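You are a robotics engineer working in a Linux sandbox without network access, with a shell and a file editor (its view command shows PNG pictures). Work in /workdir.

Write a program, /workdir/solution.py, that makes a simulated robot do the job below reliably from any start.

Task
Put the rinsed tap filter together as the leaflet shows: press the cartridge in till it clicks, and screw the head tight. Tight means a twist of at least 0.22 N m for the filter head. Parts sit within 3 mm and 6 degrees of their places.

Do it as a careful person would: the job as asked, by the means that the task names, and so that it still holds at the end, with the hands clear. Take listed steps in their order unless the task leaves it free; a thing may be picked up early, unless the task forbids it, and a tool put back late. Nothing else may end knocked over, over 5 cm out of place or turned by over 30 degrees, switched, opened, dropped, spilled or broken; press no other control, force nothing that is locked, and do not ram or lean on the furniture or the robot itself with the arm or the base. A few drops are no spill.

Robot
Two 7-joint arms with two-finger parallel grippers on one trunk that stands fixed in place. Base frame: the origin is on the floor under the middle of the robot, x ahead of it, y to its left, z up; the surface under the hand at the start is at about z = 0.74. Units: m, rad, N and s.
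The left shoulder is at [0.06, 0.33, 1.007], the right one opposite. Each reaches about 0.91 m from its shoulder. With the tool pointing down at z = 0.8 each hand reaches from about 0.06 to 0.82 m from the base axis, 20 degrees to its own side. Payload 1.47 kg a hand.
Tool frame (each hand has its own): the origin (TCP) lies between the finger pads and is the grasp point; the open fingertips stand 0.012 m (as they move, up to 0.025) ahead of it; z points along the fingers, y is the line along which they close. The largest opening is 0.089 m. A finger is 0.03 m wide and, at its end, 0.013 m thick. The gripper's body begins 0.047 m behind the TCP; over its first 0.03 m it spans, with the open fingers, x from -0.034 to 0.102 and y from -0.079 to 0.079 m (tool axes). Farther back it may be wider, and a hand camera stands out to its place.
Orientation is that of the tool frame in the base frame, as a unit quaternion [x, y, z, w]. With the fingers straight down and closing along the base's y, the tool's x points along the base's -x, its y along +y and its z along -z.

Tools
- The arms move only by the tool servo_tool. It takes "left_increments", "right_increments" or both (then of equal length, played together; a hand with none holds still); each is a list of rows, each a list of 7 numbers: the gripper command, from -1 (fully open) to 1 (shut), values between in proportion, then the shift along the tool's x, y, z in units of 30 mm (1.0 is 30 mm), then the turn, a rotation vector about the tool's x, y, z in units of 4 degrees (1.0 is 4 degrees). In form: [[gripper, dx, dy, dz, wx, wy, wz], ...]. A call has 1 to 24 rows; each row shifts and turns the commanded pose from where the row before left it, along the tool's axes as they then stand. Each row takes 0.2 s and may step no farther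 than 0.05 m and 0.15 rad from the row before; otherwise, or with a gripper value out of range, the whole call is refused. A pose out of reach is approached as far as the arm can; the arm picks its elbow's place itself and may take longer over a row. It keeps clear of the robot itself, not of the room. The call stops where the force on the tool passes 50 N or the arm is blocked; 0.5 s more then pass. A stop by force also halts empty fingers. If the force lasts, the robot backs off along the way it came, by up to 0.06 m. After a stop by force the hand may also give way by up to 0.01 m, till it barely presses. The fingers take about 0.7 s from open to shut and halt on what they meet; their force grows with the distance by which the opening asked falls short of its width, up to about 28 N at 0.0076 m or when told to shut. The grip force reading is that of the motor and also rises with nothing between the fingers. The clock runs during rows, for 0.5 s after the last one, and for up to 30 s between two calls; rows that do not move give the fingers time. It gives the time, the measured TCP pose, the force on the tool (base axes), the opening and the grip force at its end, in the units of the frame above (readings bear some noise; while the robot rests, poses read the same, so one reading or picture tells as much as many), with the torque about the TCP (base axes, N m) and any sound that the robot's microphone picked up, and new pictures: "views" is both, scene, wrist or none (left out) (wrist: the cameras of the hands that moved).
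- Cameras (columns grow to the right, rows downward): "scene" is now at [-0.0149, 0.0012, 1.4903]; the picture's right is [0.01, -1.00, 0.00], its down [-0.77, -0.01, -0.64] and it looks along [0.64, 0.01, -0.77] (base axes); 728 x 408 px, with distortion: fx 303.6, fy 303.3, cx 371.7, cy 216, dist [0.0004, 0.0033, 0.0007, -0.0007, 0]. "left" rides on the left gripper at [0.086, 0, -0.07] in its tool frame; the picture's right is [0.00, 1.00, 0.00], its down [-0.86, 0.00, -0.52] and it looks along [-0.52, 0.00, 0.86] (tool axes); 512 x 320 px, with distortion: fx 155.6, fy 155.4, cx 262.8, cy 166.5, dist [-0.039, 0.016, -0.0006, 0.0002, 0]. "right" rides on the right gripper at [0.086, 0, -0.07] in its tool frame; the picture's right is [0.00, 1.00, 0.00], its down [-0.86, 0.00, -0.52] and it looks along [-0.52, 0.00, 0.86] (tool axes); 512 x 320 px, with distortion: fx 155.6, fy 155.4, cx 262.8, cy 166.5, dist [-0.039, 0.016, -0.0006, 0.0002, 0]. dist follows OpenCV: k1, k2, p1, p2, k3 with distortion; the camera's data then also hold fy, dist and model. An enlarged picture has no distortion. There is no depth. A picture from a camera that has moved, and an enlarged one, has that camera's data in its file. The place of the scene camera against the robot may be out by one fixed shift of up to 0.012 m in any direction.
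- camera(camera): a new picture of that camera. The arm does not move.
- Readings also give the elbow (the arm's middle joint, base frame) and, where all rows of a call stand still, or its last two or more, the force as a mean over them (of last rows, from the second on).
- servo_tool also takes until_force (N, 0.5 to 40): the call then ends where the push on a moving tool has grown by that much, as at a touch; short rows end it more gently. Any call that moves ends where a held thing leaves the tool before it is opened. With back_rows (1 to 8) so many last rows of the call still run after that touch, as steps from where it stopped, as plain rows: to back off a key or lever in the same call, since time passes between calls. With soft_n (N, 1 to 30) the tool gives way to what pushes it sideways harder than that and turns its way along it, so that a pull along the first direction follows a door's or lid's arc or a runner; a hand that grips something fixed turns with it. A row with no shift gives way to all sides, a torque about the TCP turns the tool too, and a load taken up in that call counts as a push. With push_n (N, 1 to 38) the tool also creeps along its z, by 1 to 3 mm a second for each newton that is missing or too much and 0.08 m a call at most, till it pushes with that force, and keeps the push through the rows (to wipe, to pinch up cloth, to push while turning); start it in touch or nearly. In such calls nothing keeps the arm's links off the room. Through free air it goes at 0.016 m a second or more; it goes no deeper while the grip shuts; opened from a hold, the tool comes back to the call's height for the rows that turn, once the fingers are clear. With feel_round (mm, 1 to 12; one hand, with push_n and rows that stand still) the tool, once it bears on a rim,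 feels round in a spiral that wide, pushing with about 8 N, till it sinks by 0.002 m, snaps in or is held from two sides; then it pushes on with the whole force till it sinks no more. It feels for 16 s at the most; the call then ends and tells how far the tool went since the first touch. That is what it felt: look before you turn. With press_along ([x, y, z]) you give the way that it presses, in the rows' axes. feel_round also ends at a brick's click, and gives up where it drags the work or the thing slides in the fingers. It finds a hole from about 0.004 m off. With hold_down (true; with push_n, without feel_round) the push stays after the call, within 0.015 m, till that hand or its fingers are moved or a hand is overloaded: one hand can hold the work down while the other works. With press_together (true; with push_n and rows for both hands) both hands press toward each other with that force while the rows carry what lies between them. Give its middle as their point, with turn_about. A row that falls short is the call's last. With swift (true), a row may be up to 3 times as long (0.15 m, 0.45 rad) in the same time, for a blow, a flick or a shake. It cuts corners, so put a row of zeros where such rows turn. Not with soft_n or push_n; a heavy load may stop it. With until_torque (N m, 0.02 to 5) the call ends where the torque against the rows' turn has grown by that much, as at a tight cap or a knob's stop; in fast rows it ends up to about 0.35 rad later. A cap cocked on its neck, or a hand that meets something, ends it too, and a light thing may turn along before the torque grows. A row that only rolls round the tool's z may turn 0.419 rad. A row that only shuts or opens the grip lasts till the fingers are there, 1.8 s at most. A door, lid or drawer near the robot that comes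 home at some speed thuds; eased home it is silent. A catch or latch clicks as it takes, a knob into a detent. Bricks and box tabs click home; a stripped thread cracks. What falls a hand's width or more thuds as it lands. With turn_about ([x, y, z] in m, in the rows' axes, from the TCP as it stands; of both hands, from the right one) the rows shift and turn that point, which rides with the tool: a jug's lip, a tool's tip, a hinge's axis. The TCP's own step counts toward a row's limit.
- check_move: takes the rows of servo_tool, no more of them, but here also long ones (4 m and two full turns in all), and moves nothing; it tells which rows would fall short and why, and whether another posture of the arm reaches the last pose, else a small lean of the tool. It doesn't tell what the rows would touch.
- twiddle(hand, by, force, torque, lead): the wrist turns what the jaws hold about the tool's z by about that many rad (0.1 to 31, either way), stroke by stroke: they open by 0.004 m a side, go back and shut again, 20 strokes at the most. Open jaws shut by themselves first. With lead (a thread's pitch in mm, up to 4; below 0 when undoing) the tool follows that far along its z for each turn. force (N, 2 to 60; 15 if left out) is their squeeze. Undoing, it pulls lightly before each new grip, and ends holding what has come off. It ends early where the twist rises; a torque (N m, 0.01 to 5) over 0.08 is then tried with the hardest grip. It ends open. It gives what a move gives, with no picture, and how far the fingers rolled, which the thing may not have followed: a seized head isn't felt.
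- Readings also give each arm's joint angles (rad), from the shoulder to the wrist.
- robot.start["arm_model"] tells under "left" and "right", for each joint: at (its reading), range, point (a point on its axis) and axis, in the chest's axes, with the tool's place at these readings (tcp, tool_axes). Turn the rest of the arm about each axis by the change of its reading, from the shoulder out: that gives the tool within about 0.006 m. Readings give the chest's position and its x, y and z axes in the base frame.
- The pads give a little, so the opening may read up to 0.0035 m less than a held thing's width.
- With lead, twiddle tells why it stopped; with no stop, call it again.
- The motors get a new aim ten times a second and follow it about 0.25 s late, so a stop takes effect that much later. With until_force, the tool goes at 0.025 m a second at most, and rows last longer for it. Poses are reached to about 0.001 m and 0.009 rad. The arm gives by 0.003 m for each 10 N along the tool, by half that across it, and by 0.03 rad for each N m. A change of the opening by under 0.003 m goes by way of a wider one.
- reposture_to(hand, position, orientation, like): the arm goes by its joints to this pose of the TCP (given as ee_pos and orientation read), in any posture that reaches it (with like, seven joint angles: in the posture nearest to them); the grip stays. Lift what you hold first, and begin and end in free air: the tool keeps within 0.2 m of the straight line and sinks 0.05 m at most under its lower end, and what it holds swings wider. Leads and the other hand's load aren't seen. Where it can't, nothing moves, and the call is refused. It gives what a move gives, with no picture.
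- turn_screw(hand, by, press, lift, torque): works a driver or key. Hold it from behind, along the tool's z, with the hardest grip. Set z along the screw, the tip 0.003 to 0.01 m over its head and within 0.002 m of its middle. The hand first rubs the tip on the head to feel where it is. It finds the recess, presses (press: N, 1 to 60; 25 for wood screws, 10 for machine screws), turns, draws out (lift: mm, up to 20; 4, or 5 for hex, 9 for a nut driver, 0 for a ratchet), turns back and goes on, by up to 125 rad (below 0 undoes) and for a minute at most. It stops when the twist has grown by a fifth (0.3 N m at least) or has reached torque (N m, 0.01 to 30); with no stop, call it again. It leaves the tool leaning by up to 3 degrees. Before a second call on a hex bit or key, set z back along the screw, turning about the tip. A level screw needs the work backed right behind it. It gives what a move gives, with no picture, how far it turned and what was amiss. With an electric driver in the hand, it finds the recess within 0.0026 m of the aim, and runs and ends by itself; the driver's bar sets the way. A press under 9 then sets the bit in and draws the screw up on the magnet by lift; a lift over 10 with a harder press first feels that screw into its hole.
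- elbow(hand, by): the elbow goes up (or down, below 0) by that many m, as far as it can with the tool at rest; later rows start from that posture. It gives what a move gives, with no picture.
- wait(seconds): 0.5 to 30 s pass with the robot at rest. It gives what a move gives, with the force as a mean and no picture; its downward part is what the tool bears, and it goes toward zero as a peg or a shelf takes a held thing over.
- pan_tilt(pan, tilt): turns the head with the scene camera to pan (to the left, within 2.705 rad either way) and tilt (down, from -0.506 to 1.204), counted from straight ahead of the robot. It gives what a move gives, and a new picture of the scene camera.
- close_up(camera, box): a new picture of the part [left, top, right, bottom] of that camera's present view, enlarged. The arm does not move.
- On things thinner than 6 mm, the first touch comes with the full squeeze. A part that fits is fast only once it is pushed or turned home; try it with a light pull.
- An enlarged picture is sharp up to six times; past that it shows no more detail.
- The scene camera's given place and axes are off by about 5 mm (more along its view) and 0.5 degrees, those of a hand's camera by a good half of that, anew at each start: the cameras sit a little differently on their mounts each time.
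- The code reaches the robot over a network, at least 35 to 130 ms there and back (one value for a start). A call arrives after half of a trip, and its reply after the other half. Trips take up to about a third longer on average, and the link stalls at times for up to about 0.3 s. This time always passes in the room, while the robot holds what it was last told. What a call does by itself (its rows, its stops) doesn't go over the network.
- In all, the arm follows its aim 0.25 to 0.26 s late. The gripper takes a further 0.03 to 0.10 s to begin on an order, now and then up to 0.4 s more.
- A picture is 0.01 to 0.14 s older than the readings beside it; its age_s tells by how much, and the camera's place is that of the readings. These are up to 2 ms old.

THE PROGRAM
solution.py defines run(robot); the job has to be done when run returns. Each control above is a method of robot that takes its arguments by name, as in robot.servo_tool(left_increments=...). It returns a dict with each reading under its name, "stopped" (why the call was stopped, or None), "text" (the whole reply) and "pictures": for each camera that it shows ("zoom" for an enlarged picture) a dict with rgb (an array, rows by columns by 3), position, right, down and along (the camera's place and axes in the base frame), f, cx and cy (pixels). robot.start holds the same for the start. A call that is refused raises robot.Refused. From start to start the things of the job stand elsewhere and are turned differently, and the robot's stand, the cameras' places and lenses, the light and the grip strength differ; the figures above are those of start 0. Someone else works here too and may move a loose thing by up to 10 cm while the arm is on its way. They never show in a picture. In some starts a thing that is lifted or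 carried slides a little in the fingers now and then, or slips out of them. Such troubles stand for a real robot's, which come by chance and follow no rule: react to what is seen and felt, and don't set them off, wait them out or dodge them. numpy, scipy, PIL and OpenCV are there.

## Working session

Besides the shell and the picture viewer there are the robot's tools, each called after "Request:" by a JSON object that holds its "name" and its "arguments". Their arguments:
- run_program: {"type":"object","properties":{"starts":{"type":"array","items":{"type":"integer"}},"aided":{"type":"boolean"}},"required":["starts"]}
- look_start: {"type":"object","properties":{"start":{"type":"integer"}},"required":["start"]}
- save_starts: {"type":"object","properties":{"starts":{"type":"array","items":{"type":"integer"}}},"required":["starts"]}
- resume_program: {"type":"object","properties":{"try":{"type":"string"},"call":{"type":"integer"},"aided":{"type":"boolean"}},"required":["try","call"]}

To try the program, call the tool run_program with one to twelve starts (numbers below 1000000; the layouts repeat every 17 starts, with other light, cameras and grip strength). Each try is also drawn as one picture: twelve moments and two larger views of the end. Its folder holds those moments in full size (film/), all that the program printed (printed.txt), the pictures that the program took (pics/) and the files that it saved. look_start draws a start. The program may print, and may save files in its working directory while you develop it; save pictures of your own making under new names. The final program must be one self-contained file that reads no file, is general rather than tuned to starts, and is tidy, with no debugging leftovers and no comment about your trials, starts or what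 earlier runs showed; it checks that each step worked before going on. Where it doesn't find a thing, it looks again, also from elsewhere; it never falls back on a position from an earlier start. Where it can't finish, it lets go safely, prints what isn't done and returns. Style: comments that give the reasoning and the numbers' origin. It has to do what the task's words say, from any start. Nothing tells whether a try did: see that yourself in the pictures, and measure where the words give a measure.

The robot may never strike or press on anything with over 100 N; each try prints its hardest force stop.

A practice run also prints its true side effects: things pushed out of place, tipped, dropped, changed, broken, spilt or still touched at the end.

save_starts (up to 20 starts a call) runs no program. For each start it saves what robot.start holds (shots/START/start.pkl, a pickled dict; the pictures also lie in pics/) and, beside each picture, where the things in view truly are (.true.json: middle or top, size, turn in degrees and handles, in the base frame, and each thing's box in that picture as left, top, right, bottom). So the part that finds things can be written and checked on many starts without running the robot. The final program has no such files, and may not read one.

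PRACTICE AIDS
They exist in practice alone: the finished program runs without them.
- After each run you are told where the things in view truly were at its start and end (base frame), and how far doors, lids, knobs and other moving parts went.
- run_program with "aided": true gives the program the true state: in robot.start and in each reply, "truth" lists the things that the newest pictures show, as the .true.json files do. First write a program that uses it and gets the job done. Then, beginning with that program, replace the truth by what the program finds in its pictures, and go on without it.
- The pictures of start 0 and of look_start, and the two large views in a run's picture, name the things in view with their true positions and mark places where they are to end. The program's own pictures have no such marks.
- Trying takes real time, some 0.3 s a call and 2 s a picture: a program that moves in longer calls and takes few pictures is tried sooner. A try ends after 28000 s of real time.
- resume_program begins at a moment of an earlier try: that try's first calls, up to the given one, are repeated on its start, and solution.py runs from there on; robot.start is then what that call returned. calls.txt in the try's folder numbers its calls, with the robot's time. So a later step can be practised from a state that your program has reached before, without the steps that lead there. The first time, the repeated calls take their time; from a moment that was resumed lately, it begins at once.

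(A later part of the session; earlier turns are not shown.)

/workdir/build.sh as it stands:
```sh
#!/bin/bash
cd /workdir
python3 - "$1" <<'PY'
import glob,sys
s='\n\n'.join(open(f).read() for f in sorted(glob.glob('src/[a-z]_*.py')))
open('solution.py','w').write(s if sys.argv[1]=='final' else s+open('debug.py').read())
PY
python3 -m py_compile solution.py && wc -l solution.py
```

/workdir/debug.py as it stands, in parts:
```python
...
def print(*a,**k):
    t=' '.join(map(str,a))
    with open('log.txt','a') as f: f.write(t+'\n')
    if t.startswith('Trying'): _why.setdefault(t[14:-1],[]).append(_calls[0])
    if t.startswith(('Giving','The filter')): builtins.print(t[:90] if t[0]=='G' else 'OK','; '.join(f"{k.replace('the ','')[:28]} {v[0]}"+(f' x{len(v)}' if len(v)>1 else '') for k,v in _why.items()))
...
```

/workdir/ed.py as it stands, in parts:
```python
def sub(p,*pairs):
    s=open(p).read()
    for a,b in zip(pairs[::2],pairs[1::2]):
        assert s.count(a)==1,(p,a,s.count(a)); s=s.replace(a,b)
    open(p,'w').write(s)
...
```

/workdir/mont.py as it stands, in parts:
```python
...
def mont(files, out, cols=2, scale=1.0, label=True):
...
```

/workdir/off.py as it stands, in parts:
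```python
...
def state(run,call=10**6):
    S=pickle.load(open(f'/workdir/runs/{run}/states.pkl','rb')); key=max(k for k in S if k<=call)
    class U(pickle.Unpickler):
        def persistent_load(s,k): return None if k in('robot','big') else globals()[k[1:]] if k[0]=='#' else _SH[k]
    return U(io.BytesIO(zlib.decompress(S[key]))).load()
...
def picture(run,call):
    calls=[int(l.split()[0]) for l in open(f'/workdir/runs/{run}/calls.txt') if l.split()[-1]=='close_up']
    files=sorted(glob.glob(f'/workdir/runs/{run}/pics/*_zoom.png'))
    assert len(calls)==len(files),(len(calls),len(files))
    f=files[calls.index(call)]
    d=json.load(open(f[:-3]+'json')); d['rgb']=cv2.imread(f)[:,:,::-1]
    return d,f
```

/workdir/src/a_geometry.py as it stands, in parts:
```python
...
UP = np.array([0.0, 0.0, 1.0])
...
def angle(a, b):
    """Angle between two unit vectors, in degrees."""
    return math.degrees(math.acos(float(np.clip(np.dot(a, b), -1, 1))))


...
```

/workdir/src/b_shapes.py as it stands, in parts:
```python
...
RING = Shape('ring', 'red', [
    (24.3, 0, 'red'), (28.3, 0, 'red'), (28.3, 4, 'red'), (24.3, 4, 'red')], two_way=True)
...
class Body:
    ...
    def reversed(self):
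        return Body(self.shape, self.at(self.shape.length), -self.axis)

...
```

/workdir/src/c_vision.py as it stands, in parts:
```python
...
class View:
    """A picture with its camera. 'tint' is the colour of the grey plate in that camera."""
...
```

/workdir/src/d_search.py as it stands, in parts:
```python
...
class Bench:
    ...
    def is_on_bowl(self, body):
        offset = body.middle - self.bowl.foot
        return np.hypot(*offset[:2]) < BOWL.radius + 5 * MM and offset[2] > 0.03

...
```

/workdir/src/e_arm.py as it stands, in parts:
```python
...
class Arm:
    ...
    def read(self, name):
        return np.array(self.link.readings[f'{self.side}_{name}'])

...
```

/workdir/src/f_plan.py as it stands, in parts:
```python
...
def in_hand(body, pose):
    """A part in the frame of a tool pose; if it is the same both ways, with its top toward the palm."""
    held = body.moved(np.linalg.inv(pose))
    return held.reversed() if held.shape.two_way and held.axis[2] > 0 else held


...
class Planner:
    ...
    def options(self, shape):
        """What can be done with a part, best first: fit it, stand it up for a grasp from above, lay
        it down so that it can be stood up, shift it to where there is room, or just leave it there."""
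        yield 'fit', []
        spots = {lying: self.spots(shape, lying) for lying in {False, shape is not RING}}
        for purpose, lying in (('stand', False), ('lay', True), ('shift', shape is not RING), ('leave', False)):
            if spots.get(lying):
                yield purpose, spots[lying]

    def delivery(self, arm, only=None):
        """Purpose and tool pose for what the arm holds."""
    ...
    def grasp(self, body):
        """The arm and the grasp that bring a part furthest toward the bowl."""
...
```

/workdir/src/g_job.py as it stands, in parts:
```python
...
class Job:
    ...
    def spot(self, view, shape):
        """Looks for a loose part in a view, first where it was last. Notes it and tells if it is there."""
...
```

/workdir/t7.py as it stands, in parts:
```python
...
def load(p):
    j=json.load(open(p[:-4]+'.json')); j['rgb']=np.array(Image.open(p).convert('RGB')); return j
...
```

```bash
cd /workdir; cat debug.py off.py ringdrop.py askew.py drop.sh drops.py ed.py
```

```text
# ======== debug instrumentation (not part of the final program)
import pickle, traceback, builtins
def print(*a,**k):
    t=' '.join(map(str,a))
    with open('log.txt','a') as f: f.write(t+'\n')
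    if t.startswith('Trying'): _why.setdefault(t[14:-1],[]).append(_calls[0])
    if t.startswith(('Giving','The filter')): builtins.print(t[:90] if t[0]=='G' else 'OK','; '.join(f"{k.replace('the ','')[:28]} {v[0]}"+(f' x{len(v)}' if len(v)>1 else '') for k,v in _why.items()))
_why={}
np.set_printoptions(precision=1, suppress=True, linewidth=200)
_N={'cartridge':'filter cartridge','sleeve':'mesh sleeve','head':'filter head','ring':'sealing ring','bowl':'filter bowl'}
_L=[None]; _calls=[0]; _views=[]
def _t(): return f"[{_calls[0]} {_L[0].readings['time']:.0f}s]"
def _b(b):
    return 'None' if b is None else f"{b.shape.name} mid{b.middle*1000} tilt{angle(b.axis,UP):.1f}"
def _err(b):
    if b is None: return ''
    for t in _L[0].readings.get('truth') or []:
        if t['name']==_N[b.shape.name]: return f" ERR{(b.middle-t['centre'])*1000} truetilt {t['tilt']}"
    return ''
def _wrap(cls,name,after):
    f=getattr(cls,name)
    def g(self,*a,**k):
        r=f(self,*a,**k); after(self,r,*a,**k); return r
    setattr(cls,name,g)
_call=Link.call
def _c(self,control,**k):
    _L[0]=self; _calls[0]+=1
    r=_call(self,control,**k)
    for l in r['text'].split('\n'):
        if l.startswith('heard') or 'out of reach' in l or (l.startswith('stopped') and 'as much as was asked' not in l) or (control=='twiddle' and l.startswith('fingers')): print(_t(),'   !!',control,l[:200])
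    return r
Link.call=_c
_sure=[]
_conf=confirm
def confirm(view,guess,*a,**k):
    r=_conf(view,guess,*a,**k); _sure.append(round(float(r[1]),2)); return r
def _s():
    s=list(_sure); _sure.clear(); return s
_wrap(Job,'spot',lambda s,r,v,sh: print(_t(),'spot',sh.name,r,_s(),_b(s.bench.parts.get(sh)),_err(s.bench.parts.get(sh))))
_wrap(Job,'examine',lambda s,r,arm,b: print(_t(),'examine',arm.side,_s(),_b(r),_err(r),'| from bowl',None if r is None else (r.foot-arm.bowl.at(SEAT[r.shape]))*1000))
_ch=Job.check_hold
def _check(self,arm):
    b=arm.held; r=_ch(self,arm); h=arm.held
    print(_t(),'hold',_s(),'foot',h.foot*1000,'axis',np.degrees(h.axis[:2]),'moved',(h.middle-b.middle)*1000,f'{angle(h.axis,b.axis):.1f}',_err(h.moved(arm.pose)),'open',arm.opening,arm.read('grip_force'))
    return r
Job.check_hold=_check
_wrap(Job,'inspect',lambda s,r,arm,sh: print(_t(),'INSPECT',arm.side,_s(),f'rise {r[0]*1000:.1f} square {r[1]}',_b(s.bench.parts[sh]),_err(s.bench.parts[sh]),'top off',(s.bench.parts[sh].at(sh.length)-arm.bowl.foot)[:2]*1000))
_wrap(Job,'take',lambda s,r,sh: print(_t(),'took',sh.name,r.read('opening')*1000,r.read('grip_force')))
_wrap(Job,'calibrate',lambda s,r,arm: print(_t(),'calib',arm.side,_b(arm.bowl),_err(arm.bowl),arm.mount_error*1000,(arm.tint*100)))
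_wrap(Job,'find_bench',lambda s,r: print(_t(),'bench',round(s.bench.sure,2),_b(s.bench.bowl),'leaflet',s.bench.leaflet[:2,3]*1000,np.degrees(rotvec(s.bench.leaflet[:3,:3])[2]).round(1)))
def _d(arm,p): return f"{arm.side} {p[:3,3]*1000} lean {angle(p[:3,2],-UP):.0f} q{arm.chain.solve(p[None])[0][0]}"
_wrap(Planner,'grasp',lambda s,r,b: print(_t(),'GRASP',b.shape.name,_d(*r)))
_wrap(Planner,'delivery',lambda s,r,arm,*a: print(_t(),'DELIVER',r[0],_d(arm,r[1]) if r[0] else ''))
def _pe(arm,p):
    return f"miss{(arm.pose[:3,3]-p[:3,3])*1000} rot{np.degrees(rotvec(arm.pose[:3,:3]@p[:3,:3].T))} F{arm.read('force')}"
_wrap(Arm,'feel',lambda s,r,p,f: print(_t(),'  feel',r,f"z{s.pose[2,3]*1000:.1f}",_pe(s,p)))
_wrap(Arm,'settle',lambda s,r,p,*a: print(_t(),'  settle',_pe(s,p)))
_wrap(Arm,'press',lambda s,r,f,**k: print(_t(),'  press',f,r,f'z{s.pose[2,3]*1000:.1f}',s.read('force')))
def _tr(s,r,arm,p):
    q=arm.chain.solve(p[None])[0][0]; d=arm.read('joint angles')-q
    if np.abs(d).max()>0.9: print(_t(),'  travel drift',arm.side,d,'elbow',arm.read('elbow')*1000)
_wrap(Job,'travel',_tr)
_wrap(Arm,'look',lambda s,r,*a,**k: _views.append((_calls[0],r)))

import io, base64, zlib
_SH={x.name:x for x in (BOWL,CARTRIDGE,SLEEVE,RING,HEAD,SOCKET)}
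_states={}
class _P(pickle.Pickler):
    def persistent_id(s,o):
        if isinstance(o,Shape): return o.name
        if o is _L[0].robot: return 'robot'
        if isinstance(o,type) and globals().get(o.__name__) is o and o.__module__.startswith('<'): return '#'+o.__name__
        if isinstance(o,np.ndarray) and o.size>20000: return 'big'
def _snap(job):
    f=io.BytesIO(); _P(f).dump(job); _states[_calls[0]]=zlib.compress(f.getvalue())
def _restore(robot,data,call):
    class U(pickle.Unpickler):
        def persistent_load(s,k): return robot if k=='robot' else None if k=='big' else globals()[k[1:]] if k[0]=='#' else _SH[k]
    job=U(io.BytesIO(zlib.decompress(base64.b64decode(data)))).load()
    _L[0]=job.link; _calls[0]=call
    job.link.readings.update(robot.start)
    return job
def _before(name):
    f=getattr(Job,name)
    def g(self,*a,**k):
        _snap(self); return f(self,*a,**k)
    setattr(Job,name,g)
for _n in ('advance','insert','screw','deliver','take','set_down','lift'): _before(_n)
_run=run
def run(robot):
    try:
        if 'RESUME' in globals(): probe(_restore(robot,*RESUME))
        else: _run(robot)
    except Exception: traceback.print_exc(limit=-4,file=__import__('sys').stdout)
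    print(_t(),'END')
    pickle.dump(_states,open('states.pkl','wb'))
exec(open('/workdir/dev.py').read())
import io,zlib
np.set_printoptions(precision=1,suppress=True,linewidth=160)
_SH={x.name:x for x in (BOWL,CARTRIDGE,SLEEVE,RING,HEAD,SOCKET)}
def state(run,call=10**6):
    S=pickle.load(open(f'/workdir/runs/{run}/states.pkl','rb')); key=max(k for k in S if k<=call)
    class U(pickle.Unpickler):
        def persistent_load(s,k): return None if k in('robot','big') else globals()[k[1:]] if k[0]=='#' else _SH[k]
    return U(io.BytesIO(zlib.decompress(S[key]))).load()
import json,re
def picture(run,call):
    calls=[int(l.split()[0]) for l in open(f'/workdir/runs/{run}/calls.txt') if l.split()[-1]=='close_up']
    files=sorted(glob.glob(f'/workdir/runs/{run}/pics/*_zoom.png'))
    assert len(calls)==len(files),(len(calls),len(files))
    f=files[calls.index(call)]
    d=json.load(open(f[:-3]+'json')); d['rgb']=cv2.imread(f)[:,:,::-1]
    return d,f

# ======== harness: drop the ring near the filter, record what it looks like
_n=[0]; _ins=Job.insert
_rng=np.random.default_rng()
def _askew(self,arm,pose):
    if arm.held.shape is RING and _n[0]<RINGDROPS:
        _n[0]+=1
        a=_rng.uniform(0,6.3)
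        off=rot(a*UP)[:,0]*_rng.uniform(*RINGOFF)*MM
        arm.move(shifted(pose,off+0.054*UP),pace=0.3)
        print(_t(),'DROP',off*1000)
        arm.asked=arm.opening+0.012
        arm.servo(np.zeros((3,6)))
    return _ins(self,arm,pose)
Job.insert=_askew
_adv=Job.advance
def _a(self,shape):
    if shape is HEAD: raise GiveUp('test over')
    return _adv(self,shape)
Job.advance=_a

# ======== harness: leave the ring askew
_n=[0]; _ins=Job.insert
_rng=np.random.default_rng()
def _askew(self,arm,pose):
    if arm.held.shape is RING and _n[0]<4:
        a=[0,math.pi/2,math.pi,_rng.uniform(0,6.3)][_n[0]]; _n[0]+=1
        off=rot(a*UP)[:,0]*_rng.uniform(2,4)*MM
        arm.move(shifted(pose,0.035*UP),pace=0.3)
        arm.move(shifted(pose,off+_rng.uniform(0.018,0.03)*UP),pace=0.3)
        print(_t(),'ASKEW',off*1000)
        return self.let_go(arm)
    return _ins(self,arm,pose)
Job.insert=_askew
PARTS=(CARTRIDGE,SLEEVE,RING,HEAD)
_adv=Job.advance
def _a(self,shape):
    if shape is HEAD: raise GiveUp('test over')
    return _adv(self,shape)
Job.advance=_a
#!/bin/bash
./build.sh; echo "DROPS=${1:-1}" >> solution.py; cat drops.py >> solution.py

# ---- test harness: lets parts go in mid-carry
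_budget={s:DROPS for s in PARTS}; _travel=Job.travel; _rng=[]
def _tv(self,arm,pose):
    if arm.held is not None and _budget[arm.held.shape]>0:
        if not _rng: _rng.append(np.random.default_rng(int(abs(arm.mount_error).sum()*1e7)))
        _budget[arm.held.shape]-=1
        route=self.planner.route(arm,pose); k=int(_rng[0].integers(0,len(route)))
        if k: arm.follow(route[:k])
        print(_t(),'DROP',arm.held.shape.name,_b(arm.held.moved(arm.pose)),k,len(route))
        arm.asked=arm.opening+0.012
        arm.follow(route[k:k+4])
    _travel(self,arm,pose)
Job.travel=_tv
def sub(p,*pairs):
    s=open(p).read()
    for a,b in zip(pairs[::2],pairs[1::2]):
        assert s.count(a)==1,(p,a,s.count(a)); s=s.replace(a,b)
    open(p,'w').write(s)
def between(p,a,b,new):
    s=open(p).read(); i=s.index(a); j=s.index(b,i) if b else len(s)
    open(p,'w').write(s[:i]+new+s[j:])
```

```bash
cd /workdir; python3 - <<'E'
from ed import *
sub('src/f_plan.py',
"""        spots = {lying: self.spots(shape, lying) for lying in {False, shape is not RING}}
        for purpose, lying in (('stand', False), ('lay', True), ('shift', shape is not RING), ('leave', False)):
            if spots.get(lying):
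                yield purpose, spots[lying]
""",
"""        upright = self.spots(shape, lying=False)
        lying = [] if shape is RING else self.spots(shape, lying=True)
        for purpose, spots in (('stand', upright), ('lay', lying), ('shift', lying or upright), ('leave', upright)):
            if spots:
                yield purpose, spots
""")
E
./build.sh; cat dev.py | head -20; for r in 042_start228 042_start232 042_start235 041_start222; do echo == $r; grep -n -A14 DROP runs/$r/log.txt | tail -32 | cut -c1-220; done
```

```text
1702 solution.py
import pickle, glob, time
exec(''.join(open(f).read() for f in sorted(glob.glob('/workdir/src/[a-z]_*.py'))))
np.set_printoptions(precision=2,suppress=True,linewidth=160)
NAMES={'filter cartridge':'CARTRIDGE','mesh sleeve':'SLEEVE','filter head':'HEAD','sealing ring':'RING','filter bowl':'BOWL'}
def true_body(t):
    sh=globals()[NAMES[t['name']]]
    ax=UP
    if t['tilt']>60:
        y=np.radians(t['yaw']+90); ax=np.array([np.cos(y),np.sin(y),0])
    return Body(sh,np.array(t['centre'])-ax*sh.length/2,ax)
def draw(view,body,search=1.5,zoom=2,im=None):
    e=Edges(view,body,search*MM)
    if im is None: im=cv2.resize(np.clip(view.rgb,0,255).astype(np.uint8)[:,:,::-1],None,fx=zoom,fy=zoom,interpolation=cv2.INTER_CUBIC).copy()
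    P=view.pixel(e.points); m=e.misses()
    for p,s,f,mm in zip(P,e.spots,e.found,m):
        c=(0,0,255) if not f else ((0,255,0) if abs(mm)<max(1,0.5*MM/e.scale) else (0,255,255))
        cv2.circle(im,tuple(np.round((p+.5)*zoom-.5).astype(int)),1,c,-1)
    return im
def tint_of(pic,bowl):
    v=View(pic); g=np.mgrid[-0.1:0.1:0.01,-0.17:0.17:0.01].reshape(2,-1).T
== 042_start228
57:[137 222s] DROP [7.7 0.9 0. ]
58-Trying again: the ring slipped out of the fingers.
59-[142 230s] spot ring True [0.0, 0.8, 0.81, 0.24] ring mid[559.4 -60.3 819.3] tilt34.9  ERR[-0.6 -0.3  1.3] truetilt 36
60-[142 230s] spot head True [0.91] head mid[486.6  45.6 777.1] tilt0.5  ERR[-1.4  1.6 -0.9] truetilt 0
61-[148 241s] INSPECT right [0.95, 0.41, 0.95, 0.87] rise 15.7 square False ring mid[560.6 -60.  817.4] tilt35.6  ERR[ 0.6 -0.  -0.6] truetilt 36 top off [5.9 0.1]
62-[148 241s] GRASP ring right [567.7 -60.8 836.6] lean 21 q[0.4 0.8 0.  1.3 0.2 1.4 0. ]
63-[152 250s]   feel False z839.0 miss[ 0.2  0.3 -0.4] rot[-0. -0.  0.] F[-0.3  0.1 -0.2]
64-[152 250s]   settle miss[ 0.2  0.3 -0.4] rot[-0. -0.  0.] F[-0.3  0.1 -0.2]
65-[153 251s]   feel False z837.9 miss[0.6 1.2 1.3] rot[ 0.1 -0.  -0.1] F[-0.2  0.   0.5]
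66-[155 252s]   feel False z834.4 miss[-0.3 -0.   0.9] rot[ 0.1 -0.  -0.1] F[0.1 0.2 0. ]
67-[158 256s] took ring 55.5 10.1
68-[161 265s] DELIVER fit right [551.  -62.5 818.4] lean 15 q[ 0.5  0.4  0.   2.1  0.   0.4 -0. ]
69-[164 267s] hold [0.96] foot [ 0.5  0.1 19.8] axis [14.8 -0.1] moved [ 0.3 -0.2 -0. ] 0.1  ERR[ 1.2  1.  -0.2] truetilt 0 open 0.056 9.9
70:[165 269s] DROP [22.  17.5  0. ]
71-Trying again: the ring slipped out of the fingers.
72-Trying again: the ring is not on the filter.
73-[177 286s] spot ring True [0.62] ring mid[593.  -42.1 756.3] tilt10.2  ERR[ 20.   -4.1 -33.7] truetilt 84
74-[177 286s] spot head True [0.91] head mid[486.6  45.6 777.1] tilt0.6  ERR[-1.4  1.6 -0.9] truetilt 0
75-[181 294s] spot ring False [-0.01, 0.41] ring mid[593.  -42.1 756.3] tilt10.2  ERR[ 20.   -4.1 -33.7] truetilt 84
76-[185 298s] spot ring False [-0.01] ring mid[593.  -42.1 756.3] tilt10.2  ERR[ 20.   -4.1 -33.7] truetilt 84
77-[189 303s] spot ring False [-0.0] ring mid[593.  -42.1 756.3] tilt10.2  ERR[ 20.   -4.1 -33.7] truetilt 84
78-[193 309s] spot ring False [-0.01] ring mid[593.  -42.1 756.3] tilt10.2  ERR[ 20.   -4.1 -33.7] truetilt 84
79-[197 314s] spot ring False [0.0] ring mid[593.  -42.1 756.3] tilt10.2  ERR[ 20.   -4.1 -33.7] truetilt 84
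80-[203 327s] spot ring False [-0.02, 0.42] ring mid[593.  -42.1 756.3] tilt10.2  ERR[ 20.   -4.1 -33.7] truetilt 84
81-[207 335s] spot ring False [0.05] ring mid[593.  -42.1 756.3] tilt10.2  ERR[ 20.   -4.1 -33.7] truetilt 84
82-[211 340s] spot ring False [0.0] ring mid[593.  -42.1 756.3] tilt10.2  ERR[ 20.   -4.1 -33.7] truetilt 84
83-Trying again: there is no way to take the ring where it is.
84-[213 344s] spot ring True [0.64] ring mid[593.5 -41.6 758.9] tilt15.7  ERR[ 20.5  -3.6 -31.1] truetilt 84
== 042_start232
59:[135 234s] DROP [9.  0.4 0. ]
60-Trying again: the ring slipped out of the fingers.
61-[140 242s] spot ring True [0.0, 0.86] ring mid[612.2 -61.1 817.8] tilt39.7  ERR[ 0.2 -1.1 -1.2] truetilt 39
62-[140 242s] spot head True [0.86] head mid[631.3  39.6 777.6] tilt0.9  ERR[ 0.3 -0.4 -0.4] truetilt 0
63-[146 254s] INSPECT right [0.96, 0.35, 0.93, 0.87] rise 16.2 square False ring mid[611.5 -61.1 818.3] tilt38.5  ERR[-0.5 -1.1 -0.7] truetilt 39 top off [ 7.7 -0.1]
64-Trying again: there is no way to take the ring where it is.
65-[152 266s] INSPECT right [0.94, 0.36, 0.93, 0.87] rise 16.2 square False ring mid[611.6 -61.3 818.2] tilt38.6  ERR[-0.4 -1.3 -0.8] truetilt 39 top off [ 7.9 -0.2]
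66-Trying again: there is no way to take the ring where it is.
67-[158 277s] INSPECT right [0.95, 0.34, 0.93, 0.78] rise 15.8 square False ring mid[611.4 -61.  817.9] tilt38.2  ERR[-0.6 -1.  -1.1] truetilt 39 top off [ 7.7 -0. ]
68-Trying again: there is no way to take the ring where it is.
69-[164 289s] INSPECT right [0.95, 0.35, 0.92, 0.82] rise 16.4 square False ring mid[611.6 -61.  818.5] tilt38.7  ERR[-0.4 -1.  -0.5] truetilt 39 top off [7.9 0. ]
70-Trying again: there is no way to take the ring where it is.
71-[170 300s] INSPECT right [0.94, 0.57, 0.92, 0.83] rise 16.3 square False ring mid[611.6 -61.1 818.4] tilt38.7  ERR[-0.4 -1.1 -0.6] truetilt 39 top off [ 7.9 -0.1]
72-Trying again: there is no way to take the ring where it is.
73-[176 312s] INSPECT right [0.94, 0.26, 0.93, 0.85] rise 16.1 square False ring mid[611.5 -61.  818.2] tilt38.6  ERR[-0.5 -1.  -0.8] truetilt 39 top off [7.7 0. ]
== 042_start235
70:[153 268s] DROP [20.7 23.5  0. ]
71-Trying again: the ring slipped out of the fingers.
72-[158 276s] spot ring True [0.0, 0.56] ring mid[651.9  41.8 752.9] tilt2.7  ERR[0.9 1.8 0.9] truetilt 180
73-[158 276s] spot head True [0.93] head mid[ 673.6 -178.5  777.7] tilt1.3  ERR[-1.4 -0.5 -0.3] truetilt 0
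74-[158 276s] GRASP ring left [652.9  41.9 773.3] lean 3 q[0.4 0.9 0.  1.2 0.  1.  1.3]
75-[162 285s] examine left [0.83] ring mid[651.8  39.7 752.3] tilt0.3  ERR[ 0.8 -0.3  0.3] truetilt 180 | from bowl [ 46.5  50.1 -49.5]
76-[162 285s] GRASP ring left [670.2  55.3 776.6] lean 0 q[ 0.4  0.9  0.   1.2 -0.   1.  -0.4]
77-[166 294s] examine left [0.77] ring mid[651.2  39.6 754.2] tilt4.2  ERR[ 0.2 -0.4  2.2] truetilt 180 | from bowl [ 45.8  50.1 -47.6]
78-[168 298s]   feel False z780.1 miss[-0.8  0.4 -0.6] rot[ 0.2 -0.1  0. ] F[ 1.2  0.  -0.7]
79-[171 301s]   settle miss[ 0.3 -0.2  0.6] rot[-0.1  0.1  0. ] F[ 0.  -0.4 -0.3]
80-[172 302s]   feel False z776.7 miss[ 0.1  0.5 -1. ] rot[-0.1  0.1  0. ] F[ 0.2 -0.6  0.1]
81-[174 304s]   feel True z776.2 miss[0.6 0.2 1.8] rot[-0.1 -0.4  0. ] F[-0.9 -1.3  0.8]
82-[176 307s]    !! servo_tool stopped in row 1 (left hand): the held thing left the tool; the commanded pose is now the measured one
83-Trying again: the fingers missed the ring.
84-[181 316s] spot ring True [0.55, 0.54] ring mid[654.6  37.  753.3] tilt3.6  ERR[0.6 2.  1.3] truetilt 180
--
108:[224 391s] DROP [-3.1 24.6  0. ]
109-Trying again: the ring slipped out of the fingers.
110-[229 400s] spot ring False [0.07] ring mid[645.9  47.4 752.4] tilt0.3  ERR[ 44.9  26.4 -37.6] truetilt 90
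111-[229 400s] spot head True [0.93] head mid[ 673.6 -178.4  777.7] tilt1.3  ERR[-1.4 -0.4 -0.3] truetilt 0
112-[230 400s] spot ring False [0.09] ring mid[645.9  47.4 752.4] tilt0.3  ERR[ 44.9  26.4 -37.6] truetilt 90
113-[231 400s] spot ring False [0.09] ring mid[645.9  47.4 752.4] tilt0.3  ERR[ 44.9  26.4 -37.6] truetilt 90
114-[235 409s] spot ring False [0.0] ring mid[645.9  47.4 752.4] tilt0.3  ERR[ 44.9  26.4 -37.6] truetilt 90
115-[239 414s] spot ring True [0.0, 0.54, 0.42, 0.42, 0.5] ring mid[618.3  -1.5 809.7] tilt44.3  ERR[ 17.3 -22.5  19.7] truetilt 90
116-Trying again: the ring is not on the filter.
117-[247 430s] spot ring False [0.26] None 
118-[247 430s] spot head True [0.93] head mid[ 673.7 -178.5  777.7] tilt1.3  ERR[-1.3 -0.5 -0.3] truetilt 0
119-[248 430s] spot ring False [] None 
120-[249 430s] spot ring False [] None 
121-[253 439s] spot ring True [0.58, 0.67] ring mid[594.4  -4.3 758.8] tilt14.9  ERR[ -6.6 -25.3 -31.2] truetilt 90
122-Trying again: there is no way to take the ring where it is.
== 041_start222
```

```bash
cd /workdir; tail -12 runs/041_start222/log.txt | cut -c1-200; cat > t13.py <<'E'
exec(open('off.py').read())
for run,st,calls in (('042_start228',176,(177,)),('042_start235',228,(229,)),('042_start232',139,(140,))):
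    j=state(run,st)
    for c in calls:
        pic,f=picture(run,c)
        v=View(pic,j.scene_tint); v.eye+=j.scene_shift
        t=time.time()
        r=j.spot(v,RING); b=j.bench.parts.get(RING)
        print(run,c,r,b and (b.middle*1000,angle(b.axis,UP),j.bench.is_on_bowl(b), (b.middle-j.bench.bowl.foot)*1000),time.time()-t)
        if r:
            t=time.time()
            try:
                if b.axis@(b.middle-j.bench.bowl.foot)<0: b=b.reversed()
                arm,g=j.planner.grasp(b); print(arm.side,g[:3,3]*1000,angle(g[:3,2],-UP),time.time()-t)
                arm.held=in_hand(b,g); print(j.planner.delivery(arm)[0], angle(arm.held.axis,-UP))
            except Setback as e: print(e,time.time()-t)
E
python3 t13.py
```

```text
[350 567s] spot ring True [-0.0, 0.53, 0.44] ring mid[643.9 -40.8 752. ] tilt1.0  ERR[-31.1   4.2 -52. ] truetilt 80
Trying again: there is no way to take the ring where it is.
[352 574s] spot ring True [0.0, 0.58] ring mid[713.6 -50.8 759.6] tilt16.7  ERR[ 38.6  -5.8 -44.4] truetilt 80
[352 574s] spot head True [0.87] head mid[521.1  41.9 772.7] tilt13.3  ERR[-2.9  0.9 -1.3] truetilt 13
[356 582s] spot ring True [0.0, 0.79, -0.15, 0.24, 0.23] ring mid[628.9 -49.4 754.3] tilt5.8  ERR[-46.1  -4.4 -49.7] truetilt 80
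Trying again: there is no way to take the ring where it is.
[358 589s] spot ring True [0.0, 0.6] ring mid[713.7 -51.3 759.1] tilt15.7  ERR[ 38.7  -6.3 -44.9] truetilt 80
[358 589s] spot head True [0.87] head mid[520.8  41.7 772.7] tilt13.3  ERR[-3.2  0.7 -1.3] truetilt 13
[362 597s] spot ring True [-0.02, 0.62, -0.22, 0.2, 0.16] ring mid[663.1 -91.7 754.4] tilt5.8  ERR[-11.9 -46.7 -49.6] truetilt 80
Trying again: there is no way to take the ring where it is.
Giving up: the ring would not go on. Not fitted: ring, head.
[363 603s] END
042_start228 177 True (array([570.7, -37.6, 793.7]), 82.69469439883, np.True_, array([14.8, 22.4, 44.3])) 1.746933937072754
there is no way to take the ring where it is 0.5192184448242188
042_start235 229 True (array([595.5,  22.6, 794.2]), 89.35960880447199, np.True_, array([-8.9, 31.7, 44.6])) 1.0829267501831055
left [596.8  37.  809.1] 46.30073299896924 9.364156246185303
leave 45.00000000000001
042_start232 140 True (array([612.2, -61.1, 817.9]), 39.6084691926402, np.True_, array([ 7.2, -0. , 68.2])) 1.6172022819519043
right [615.2 -64.  838. ] 12.810280325510206 8.664708852767944
leave 30.000000000000004
```

```bash
cd /workdir; ./build.sh; echo "RINGDROPS=2; RINGOFF=(6,34)" >> solution.py; cat ringdrop.py >> solution.py
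```

```text
1702 solution.py
```

Request:
{"name": "run_program", "arguments": {"starts": [232,228,235,222,224,225,227,229], "aided": true}}

```text
start 232: the program ran to its end; ended at 389 s after 238 calls; force stops 0; side effects: none; picture: runs/043_start232/film.png
truly, at the start (base frame, m): mesh sleeve middle [0.699, -0.095, 0.786], turned -136.0 degrees; sealing ring middle [0.56, -0.18, 0.76], turned -90.0 degrees; filter cartridge middle [0.516, -0.009, 0.791], turned -127.0 degrees; filter head middle [0.631, 0.04, 0.778], turned 125.0 degrees; filter bowl middle [0.605, -0.06, 0.782], turned -90.0 degrees; steel plate middle [0.605, -0.06, 0.751], turned -90.0 degrees
truly, at the end (base frame, m): mesh sleeve middle [0.606, -0.062, 0.792], turned -132.0 degrees; sealing ring middle [0.606, -0.06, 0.802], turned 137.0 degrees; filter cartridge middle [0.605, -0.061, 0.798], turned -122.0 degrees; filter head middle [0.631, 0.04, 0.778], turned 125.0 degrees
Giving up: test over. Not fitted: head. sleeve caught on its way in 126; ring slipped out of fingers 169 x2

start 228: the program ran to its end; ended at 371 s after 224 calls; force stops 0; side effects: none; picture: runs/043_start228/film.png
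truly, at the start (base frame, m): mesh sleeve middle [0.42, -0.106, 0.776], turned -42.0 degrees; sealing ring middle [0.51, -0.18, 0.76], turned -90.0 degrees; filter cartridge middle [0.651, -0.057, 0.791], turned 34.0 degrees; filter head middle [0.488, 0.044, 0.778], turned 68.0 degrees; filter bowl middle [0.555, -0.06, 0.782], turned -90.0 degrees; steel plate middle [0.555, -0.06, 0.751], turned -90.0 degrees
truly, at the end (base frame, m): mesh sleeve middle [0.555, -0.06, 0.792], turned -46.0 degrees; sealing ring middle [0.554, -0.06, 0.802], turned -10.0 degrees; filter cartridge middle [0.555, -0.06, 0.798], turned 39.0 degrees; filter head middle [0.488, 0.044, 0.778], turned 68.0 degrees
Giving up: test over. Not fitted: head. ring slipped out of fingers 132 x2

start 235: the program ran to its end; ended at 480 s after 256 calls; force stops 0; side effects: none; picture: runs/043_start235/film.png
truly, at the start (base frame, m): mesh sleeve middle [0.689, 0.096, 0.786], turned -115.0 degrees; sealing ring middle [0.56, -0.13, 0.76], turned -90.0 degrees; filter cartridge middle [0.733, -0.02, 0.781], turned 160.0 degrees; filter head middle [0.675, -0.178, 0.778], turned -77.0 degrees; filter bowl middle [0.605, -0.01, 0.782], turned -90.0 degrees; steel plate middle [0.605, -0.01, 0.751], turned -90.0 degrees
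truly, at the end (base frame, m): mesh sleeve middle [0.604, -0.009, 0.792], turned -135.0 degrees; sealing ring middle [0.605, -0.01, 0.802], turned 115.0 degrees; filter cartridge middle [0.605, -0.01, 0.798], turned 161.0 degrees; filter head middle [0.675, -0.178, 0.778], turned -77.0 degrees
Giving up: test over. Not fitted: head. ring slipped out of fingers 152 x2

start 222: the program ran to its end; ended at 460 s after 274 calls; force stops 0; side effects: none; picture: runs/043_start222/film.png
truly, at the start (base frame, m): mesh sleeve middle [0.599, 0.181, 0.759], turned -179.0 degrees; sealing ring middle [0.61, -0.18, 0.76], turned -90.0 degrees; filter cartridge middle [0.519, -0.17, 0.781], turned 2.0 degrees; filter head middle [0.524, 0.041, 0.774], turned 141.0 degrees; filter bowl middle [0.655, -0.06, 0.782], turned -90.0 degrees; steel plate middle [0.655, -0.06, 0.751], turned -90.0 degrees
truly, at the end (base frame, m): mesh sleeve middle [0.654, -0.061, 0.792], turned -53.0 degrees; sealing ring middle [0.656, -0.06, 0.802], turned 4.0 degrees; filter cartridge middle [0.655, -0.06, 0.798], turned 13.0 degrees; filter head middle [0.524, 0.041, 0.774], turned 141.0 degrees
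Giving up: test over. Not fitted: head. ring slipped out of fingers 157 x2

start 224: the program ran to its end; ended at 414 s after 231 calls; force stops 0; side effects: none; picture: runs/043_start224/film.png
truly, at the start (base frame, m): mesh sleeve middle [0.462, 0.182, 0.786], turned 161.0 degrees; sealing ring middle [0.51, -0.08, 0.76], turned -90.0 degrees; filter cartridge middle [0.661, 0.01, 0.791], turned 138.0 degrees; filter head middle [0.416, -0.039, 0.768], turned -60.0 degrees; filter bowl middle [0.555, 0.04, 0.782], turned -90.0 degrees; steel plate middle [0.555, 0.04, 0.751], turned -90.0 degrees
truly, at the end (base frame, m): mesh sleeve middle [0.554, 0.039, 0.792], turned 139.0 degrees; sealing ring middle [0.555, 0.04, 0.802], turned -8.0 degrees; filter cartridge middle [0.555, 0.04, 0.798], turned 132.0 degrees; filter head middle [0.416, -0.039, 0.768], turned -60.0 degrees
Giving up: test over. Not fitted: head. ring slipped out of fingers 133 x2

start 225: the program ran to its end; ended at 382 s after 227 calls; force stops 0; side effects: none; picture: runs/043_start225/film.png
truly, at the start (base frame, m): mesh sleeve middle [0.364, 0.027, 0.776], turned 28.0 degrees; sealing ring middle [0.46, -0.18, 0.76], turned -90.0 degrees; filter cartridge middle [0.578, -0.255, 0.781], turned 66.0 degrees; filter head middle [0.366, -0.205, 0.773], turned -61.0 degrees; filter bowl middle [0.505, -0.06, 0.782], turned -90.0 degrees; steel plate middle [0.505, -0.06, 0.751], turned -90.0 degrees; tap filter leaflet middle [0.802, -0.122, 0.873], turned -73.0 degrees
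truly, at the end (base frame, m): mesh sleeve middle [0.504, -0.06, 0.792], turned 31.0 degrees; sealing ring middle [0.505, -0.061, 0.802], turned -135.0 degrees; filter cartridge middle [0.505, -0.06, 0.798], turned -62.0 degrees; filter head middle [0.366, -0.205, 0.773], turned -61.0 degrees
Giving up: test over. Not fitted: head. cartridge slipped out of fin 52; ring slipped out of fingers 155 x2

start 227: the program ran to its end; ended at 465 s after 275 calls; force stops 0; side effects: none; picture: runs/043_start227/film.png
truly, at the start (base frame, m): mesh sleeve middle [0.44, -0.1, 0.759], turned 95.0 degrees; sealing ring middle [0.56, -0.13, 0.76], turned -90.0 degrees; filter cartridge middle [0.605, 0.138, 0.791], turned 91.0 degrees; filter head middle [0.753, 0.083, 0.768], turned 169.0 degrees; filter bowl middle [0.605, -0.01, 0.782], turned -90.0 degrees; steel plate middle [0.605, -0.01, 0.751], turned -90.0 degrees
truly, at the end (base frame, m): mesh sleeve middle [0.605, -0.011, 0.792], turned 66.0 degrees; sealing ring middle [0.605, -0.01, 0.802], turned 120.0 degrees; filter cartridge middle [0.605, -0.01, 0.798], turned 91.0 degrees; filter head middle [0.753, 0.083, 0.768], turned 169.0 degrees
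Giving up: test over. Not fitted: head. ring slipped out of fingers 153 x2

start 229: the program ran to its end; ended at 468 s after 272 calls; force stops 0; side effects: none; picture: runs/043_start229/film.png
truly, at the start (base frame, m): mesh sleeve middle [0.703, 0.104, 0.786], turned 164.0 degrees; sealing ring middle [0.56, -0.03, 0.76], turned -90.0 degrees; filter cartridge middle [0.553, -0.119, 0.781], turned 12.0 degrees; filter head middle [0.69, 0.033, 0.778], turned 86.0 degrees; filter bowl middle [0.605, 0.09, 0.782], turned -90.0 degrees; steel plate middle [0.605, 0.09, 0.751], turned -90.0 degrees
truly, at the end (base frame, m): mesh sleeve middle [0.605, 0.09, 0.792], turned -152.0 degrees; sealing ring middle [0.605, 0.091, 0.802], turned 173.0 degrees; filter cartridge middle [0.605, 0.09, 0.798], turned 24.0 degrees; filter head middle [0.69, 0.033, 0.778], turned 86.0 degrees
Giving up: test over. Not fitted: head. ring slipped out of fingers 155 x2
```

```bash
cd /workdir; for r in runs/043_*; do echo == $r; grep -E "DROP|DELIVER (leave|shift|lay|stand)|INSPECT.*False|Trying" $r/log.txt | awk '/DROP/{f=1} f' | cut -c1-170; done
```

```text
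== runs/043_start222
[156 265s] DROP [-32.4  -2.1   0. ]
Trying again: the ring slipped out of the fingers.
[175 294s] DELIVER stand right [ 667.1 -160.5  775.3] lean 0 q[ 0.3  0.8  0.   1.5 -0.   0.9 -0.3]
[203 341s] DROP [17.8 -7.4  0. ]
Trying again: the ring slipped out of the fingers.
[214 362s] INSPECT right [0.96, 0.96, 0.96, 0.96] rise 18.3 square False ring mid[666.6 -66.4 820.1] tilt54.3  ERR[-0.4  0.6 -0.9] truetilt 125 top off [14.  -7.4]
[228 386s] DELIVER leave right [ 673.4 -182.7  778.8] lean 20 q[ 0.2  0.6  0.   1.9  0.3  0.3 -0.6]
== runs/043_start224
[132 226s] DROP [ 0.4 25.8  0. ]
Trying again: the ring slipped out of the fingers.
[143 248s] INSPECT left [0.95, 0.95, 0.97, 0.97] rise 1.3 square False ring mid[554.5  65.8 803.9] tilt79.0  ERR[-0.5  0.8 -1.1] truetilt 79 top off [ 0.6 26.9]
[154 274s] DELIVER leave left [576.5 166.4 779.4] lean 20 q[ 0.3  0.4  0.   2.1  0.7  0.4 -1.4]
[181 320s] DROP [-18.4   9.8   0. ]
Trying again: the ring slipped out of the fingers.
[194 349s] INSPECT left [0.95, 0.95, 0.96, 0.96] rise 18.2 square False ring mid[540.6  47.5 820. ] tilt53.8  ERR[-1.4  0.5 -1. ] truetilt 54 top off [-14.8   7.3]
== runs/043_start225
[154 263s] DROP [-11.6 -13.3   0. ]
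Trying again: the ring slipped out of the fingers.
[165 281s] INSPECT right [0.98, 0.96, 0.95, 0.95] rise 19.1 square False ring mid[497.8 -69.1 820.9] tilt47.9  ERR[-0.2 -0.1 -1.1] truetilt 48 top off [-7.4 -9.6]
[184 312s] DROP [ 0.3 22.2  0. ]
Trying again: the ring slipped out of the fingers.
[194 330s] INSPECT right [0.95, 0.25, 0.96, 0.29] rise 17.8 square False ring mid[503.8 -45.2 819.9] tilt57.2  ERR[-0.2 -0.2 -0.1] truetilt 57 top off [-0.5 17.1]
== runs/043_start227
[152 258s] DROP [ 20.5 -10.7   0. ]
Trying again: the ring slipped out of the fingers.
[181 302s] DELIVER leave right [ 672.3 -140.8  776.5] lean 0 q[ 0.3  0.8  0.   1.4 -0.   0.9 -0.2]
[208 344s] DROP [ -4.3 -27.2   0. ]
Trying again: the ring slipped out of the fingers.
[219 362s] INSPECT right [0.5, 0.52, 0.96, 0.44] rise 2.9 square False ring mid[602.  -33.  806.1] tilt78.4  ERR[-0.   1.   0.1] truetilt 102 top off [ -3.6 -25.6]
[233 395s] DELIVER leave right [ 663.4 -124.8  779.9] lean 20 q[0.2 0.9 0.  1.3 0.4 1.1 1.1]
== runs/043_start228
[131 220s] DROP [ 8.3 -7.   0. ]
Trying again: the ring slipped out of the fingers.
[142 239s] INSPECT right [0.92, 0.92, 0.93, 0.93] rise 15.8 square False ring mid[563.  -66.1 817.9] tilt42.0  ERR[ 1.  -0.1 -1.1] truetilt 42 top off [ 8.1 -7. ]
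[161 268s] DROP [17.7  9.1  0. ]
Trying again: the ring slipped out of the fingers.
[170 279s] INSPECT right [0.94, 0.94, 0.94, 0.44] rise 18.8 square False ring mid[567.  -54.9 821.1] tilt51.5  ERR[ 1.   0.1 -0.9] truetilt 52 top off [12.5  5.8]
[183 307s] DELIVER leave right [ 576.1 -186.7  779.5] lean 20 q[ 0.2  0.4  0.   2.2  0.7  0.4 -1.4]
== runs/043_start229
[154 265s] DROP [ 23.  -14.5   0. ]
Trying again: the ring slipped out of the fingers.
[165 285s] INSPECT left [0.98, 0.45, 0.95, 0.44] rise 1.7 square False ring mid[624.   74.7 804.2] tilt78.9  ERR[-1.  -1.3 -1.8] truetilt 79 top off [ 21.2 -15.3]
[177 308s] DELIVER leave left [660.1 213.2 777.4] lean 45 q[-0.   0.8  0.   1.6  0.9  1.1 -2.2]
[203 351s] DROP [15.1  0.8  0. ]
Trying again: the ring slipped out of the fingers.
[214 372s] INSPECT left [0.96, 0.96, 0.94, 0.94] rise 16.0 square False ring mid[614.2  90.2 817.3] tilt42.5  ERR[-0.8 -0.8 -1.7] truetilt 43 top off [11.1  1.3]
[225 396s] DELIVER leave left [656.7 204.9 776.4] lean 20 q[ 0.2  0.6  0.   1.8  0.6  0.5 -1.3]
== runs/043_start232
[168 268s] DROP [-1.8 -6.3  0. ]
Trying again: the ring slipped out of the fingers.
[180 291s] INSPECT right [0.93, 0.94, 0.93, 0.94] rise 9.3 square False ring mid[603.5 -62.9 811.3] tilt20.0  ERR[-0.5 -0.9  0.3] truetilt 20 top off [-1.9 -2.4]
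[196 319s] DROP [-8.3 18.5  0. ]
Trying again: the ring slipped out of the fingers.
[205 331s] INSPECT right [0.97, 0.56, 0.96] rise 18.3 square False ring mid[598.3 -48.1 821. ] tilt55.5  ERR[ 0.3 -1.1 -0. ] truetilt 56 top off [-7.5 14.3]
== runs/043_start235
[151 285s] DROP [28.3 -9.3  0. ]
Trying again: the ring slipped out of the fingers.
[178 329s] DROP [-23.6  18.6   0. ]
Trying again: the ring slipped out of the fingers.
[195 366s] INSPECT left [0.95, 0.95, 0.96, 0.96] rise -13.4 square False ring mid[581.4   7.1 790. ] tilt80.9  ERR[0.4 0.1 0. ] truetilt 99 top off [-25.4  18.7]
[209 402s] DELIVER leave right [574.  116.4 780.4] lean 20 q[ 0.7  0.7  0.   1.6 -0.2  0.4  0.3]
```

```bash
cd /workdir; sed -n '/GRASP sleeve/,/GRASP ring/p' runs/043_start232/log.txt | cut -c1-200 | head -80
```

```text
[73 145s] GRASP sleeve right [ 704.  -101.3  783.6] lean 15 q[0.3 0.9 0.  1.4 0.3 0.8 0.2]
[77 155s] examine right [0.87, 0.05, 0.88, 0.41] sleeve mid[699.2 -96.3 786.6] tilt0.2  ERR[ 0.2 -1.3  0.6] truetilt 0 | from bowl [ 94.4 -35.2  -5.3]
[77 155s] GRASP sleeve right [699.1 -96.5 835.9] lean 0 q[ 0.3  0.9  0.   1.1  0.   1.1 -0.1]
[81 162s] examine right [0.81] sleeve mid[699.2 -96.1 786.9] tilt0.0  ERR[ 0.2 -1.1  0.9] truetilt 0 | from bowl [ 94.3 -35.1  -5. ]
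[83 166s]   feel False z839.0 miss[ 0.2  1.2 -0.3] rot[-0.1 -0.2 -0.1] F[ 0.6 -0.2  0.4]
[84 167s]   settle miss[-0.   0.   0.7] rot[-0.1 -0.2 -0.1] F[ 0.  -1.  -0.3]
[85 167s]   feel False z835.8 miss[-0.9  0.1 -0.5] rot[-0.1  0.3  0.4] F[0.1 0.1 0.8]
[86 169s] took sleeve 38.5 21.3
[87 170s] DELIVER fit right [604.1 -60.7 840.9] lean 0 q[0.5 0.6 0.  1.6 0.  1.  0.1]
[90 174s] hold [0.79] foot [ 1.5  0.9 85.4] axis [-0.5  0.1] moved [0.3 0.3 0.4] 0.2  ERR[ 0.6 -0.5  0.7] truetilt 1 open 0.038 20.8
[95 180s]   settle miss[ 0.6 -1.1 -0.2] rot[-0.   0.  -0.5] F[0.2 0.3 0.2]
[96 181s]   feel False z919.3 miss[-0.6  0.9  0.1] rot[-0.   0.   0.1] F[ 0.2 -0.2 -0.6]
[101 185s]   settle miss[-0.3 -0.6 -0.4] rot[-0.  0.  0.] F[ 0.  -0.6  0.1]
[102 186s]   feel True z911.9 miss[-0.1  0.4  8.7] rot[-0.   0.1  0.1] F[-0.3  0.1 -1.1]
[103 187s]   settle miss[-0.   0.1  0. ] rot[-0.   0.   0.1] F[ 0.1 -0.1  0.1]
[104 188s]   feel False z902.7 miss[-0.9  0.1 -0.5] rot[-0.   0.  -0.5] F[ 0.  -0.5 -0.2]
[107 191s]   settle miss[-0.1  0.3  0.2] rot[-0.  -0.1  0.1] F[-0.6  0.2 -0.3]
[108 192s]   feel True z899.3 miss[ 0.3  0.1 60.1] rot[-0.  -0.1  0.1] F[-0.3  0.5  0.8]
[110 194s]   settle miss[ 0.1 -0.4  0. ] rot[ 0.1 -0.1 -0.3] F[ 0.1 -0.1  0.1]
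[111 195s]   feel True z899.1 miss[ 0.4 -0.2 59.9] rot[ 0.1 -0.1 -0.3] F[0.9 0.6 0. ]
[116 199s]   settle miss[ 0.5 -0.3 -1.1] rot[ 0.2  0.3 -0.5] F[ 0.  -0.1 -1.3]
[117 200s]   feel True z899.1 miss[ 0.3  0.8 59.9] rot[ 0.2 -0.1 -0.5] F[0.  0.2 0.3]
[123 205s]   settle miss[-0.  -0.5  0.1] rot[ 0.2  0.1 -0.5] F[ 0.2 -0.2 -0.2]
[124 206s]   feel True z899.0 miss[ 0.8 -0.2 59.8] rot[ 0.2 -0.1 -0.5] F[0.9 1.1 0.9]
Trying again: the sleeve caught on its way in.
[126 209s] DELIVER fit right [603.7 -60.5 841.2] lean 0 q[ 0.5  0.6  0.   1.6 -0.   1.  -0.1]
[129 211s] hold [0.8] foot [-0.8  0.3 84.9] axis [1.3 0.5] moved [-1.2 -0.3 -0.5] 1.8  ERR[ 0.2 -0.7  0.5] truetilt 2 open 0.038 21.0
[132 214s]   settle miss[ 0.1 -0.3  0.2] rot[ 0.1  0.2 -0.3] F[0.2 0.5 0.2]
[133 215s]   feel False z918.4 miss[ 0.2  0.1 -0.3] rot[-0.4 -0.1  0.3] F[-0.5  0.4 -0.8]
[138 219s]   settle miss[0.1 0.3 0. ] rot[ 0.1 -0.3  0.3] F[-0.5  0.5  0.6]
[139 221s]   feel False z902.3 miss[-0.2 -1.2 -0.4] rot[ 0.1  0.2 -0.2] F[ 0.5 -0.1  0.8]
[140 221s]   settle miss[ 0.   0.1 -0.3] rot[-0.2  0.2  0.1] F[-0.1  0.3  0.9]
[141 225s]   feel True z841.2 miss[ 0.5 -0.7  2.5] rot[-0.2  0.2  0. ] F[-0.5 -0.4 -0.1]
[149 236s] INSPECT right [0.85, 0.86, 0.89, 0.88] rise 0.4 square True sleeve mid[605.6 -62.1 792.2] tilt0.5  ERR[ 0.6 -1.1  0.2] truetilt 0 top off [ 0.5 -1.4]
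[151 241s] spot ring True [0.68] ring mid[ 559.1 -181.9  761.3] tilt4.0  ERR[-0.9 -1.9  1.3] truetilt 0
[151 241s] spot head True [0.87] head mid[631.3  39.4 777.7] tilt0.8  ERR[ 0.3 -0.6 -0.3] truetilt 0
[151 241s] GRASP ring right [ 557.7 -181.8  781.7] lean 4 q[ 0.3  0.4  0.   2.1 -0.   0.6 -1.5]
```

```bash
cd /workdir; ls shots | tr '\n' ' '; ls shots/0 shots/0/pics; cat mont.py; ls runs/043_start232 runs/043_start232/film
```

```text
0 1 10 11 12 13 14 15 16 2 3 4 5 6 7 8 9 shots/0:
pics
start.pkl

shots/0/pics:
000_left.json
000_left.png
000_left.true.json
000_right.json
000_right.png
000_right.true.json
000_scene.json
000_scene.png
000_scene.true.json
import sys, cv2, numpy as np
def mont(files, out, cols=2, scale=1.0, label=True):
    ims=[cv2.imread(f) if isinstance(f,str) else f for f in files]
    ims=[cv2.resize(i,None,fx=scale,fy=scale,interpolation=cv2.INTER_CUBIC if scale>1 else cv2.INTER_AREA) for i in ims]
    H=max(i.shape[0] for i in ims); W=max(i.shape[1] for i in ims)
    rows=(len(ims)+cols-1)//cols
    M=np.zeros((rows*H,cols*W,3),np.uint8)
    for k,i in enumerate(ims):
        i=i.copy()
        if label and isinstance(files[k],str): cv2.putText(i,files[k].split('/')[-1][:-4],(3,12),0,0.4,(0,255,255),1)
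        M[k//cols*H:k//cols*H+i.shape[0],k%cols*W:k%cols*W+i.shape[1]]=i
    cv2.imwrite(out,M)
if __name__=='__main__':
    mont(sys.argv[4:],sys.argv[1],int(sys.argv[2]),float(sys.argv[3]))
runs/043_start232:
calls.txt
film
film.png
log.txt
pics
printed.txt
solution.py
states.pkl

runs/043_start232/film:
00_0s.png
01_28s.png
02_55s.png
03_78s.png
04_104s.png
05_123s.png
06_159s.png
07_187s.png
08_221s.png
09_266s.png
10_335s.png
11_389s.png
```

```bash
cd /workdir; python3 - <<'E'
import json,cv2,numpy as np
from mont import mont
ims=[]
for s in range(17):
    t=json.load(open(f'shots/{s}/pics/000_scene.true.json'))
    t=t if isinstance(t,list) else t.get('things',t)
    im=cv2.imread(f'shots/{s}/pics/000_scene.png')
    b=[x for x in t if 'leaflet' in x['name']]
    if not b: print(s,'none'); continue
    l,tp,r,bt=map(int,b[0]['box'])
    ims.append(cv2.resize(im[max(tp-3,0):bt+3,max(l-3,0):r+3],(400,280),interpolation=cv2.INTER_CUBIC))
mont(ims,'pics/leaf_all.png',4,1.0)
E
```

```text
0 none
1 none
2 none
3 none
4 none
5 none
6 none
7 none
8 none
9 none
10 none
11 none
12 none
13 none
14 none
15 none
16 noneTraceback (most recent call last):
  File "<stdin>", line 12, in <module>
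  File "/workdir/mont.py", line 5, in mont
    H=max(i.shape[0] for i in ims); W=max(i.shape[1] for i in ims)
ValueError: max() iterable argument is empty
```

View /workdir/pics/leaf_all.png

```text
The path /workdir/pics/leaf_all.png does not exist. Please provide a valid path.
```

```bash
cd /workdir; python3 - <<'E'
import json,cv2,numpy as np
from mont import mont
ims=[cv2.imread(f'shots/{s}/pics/000_scene.png')[0:200,180:560] for s in range(17)]
mont(ims,'pics/leaf_all.png',4,1.2)
E
```

```text
(no output)
```

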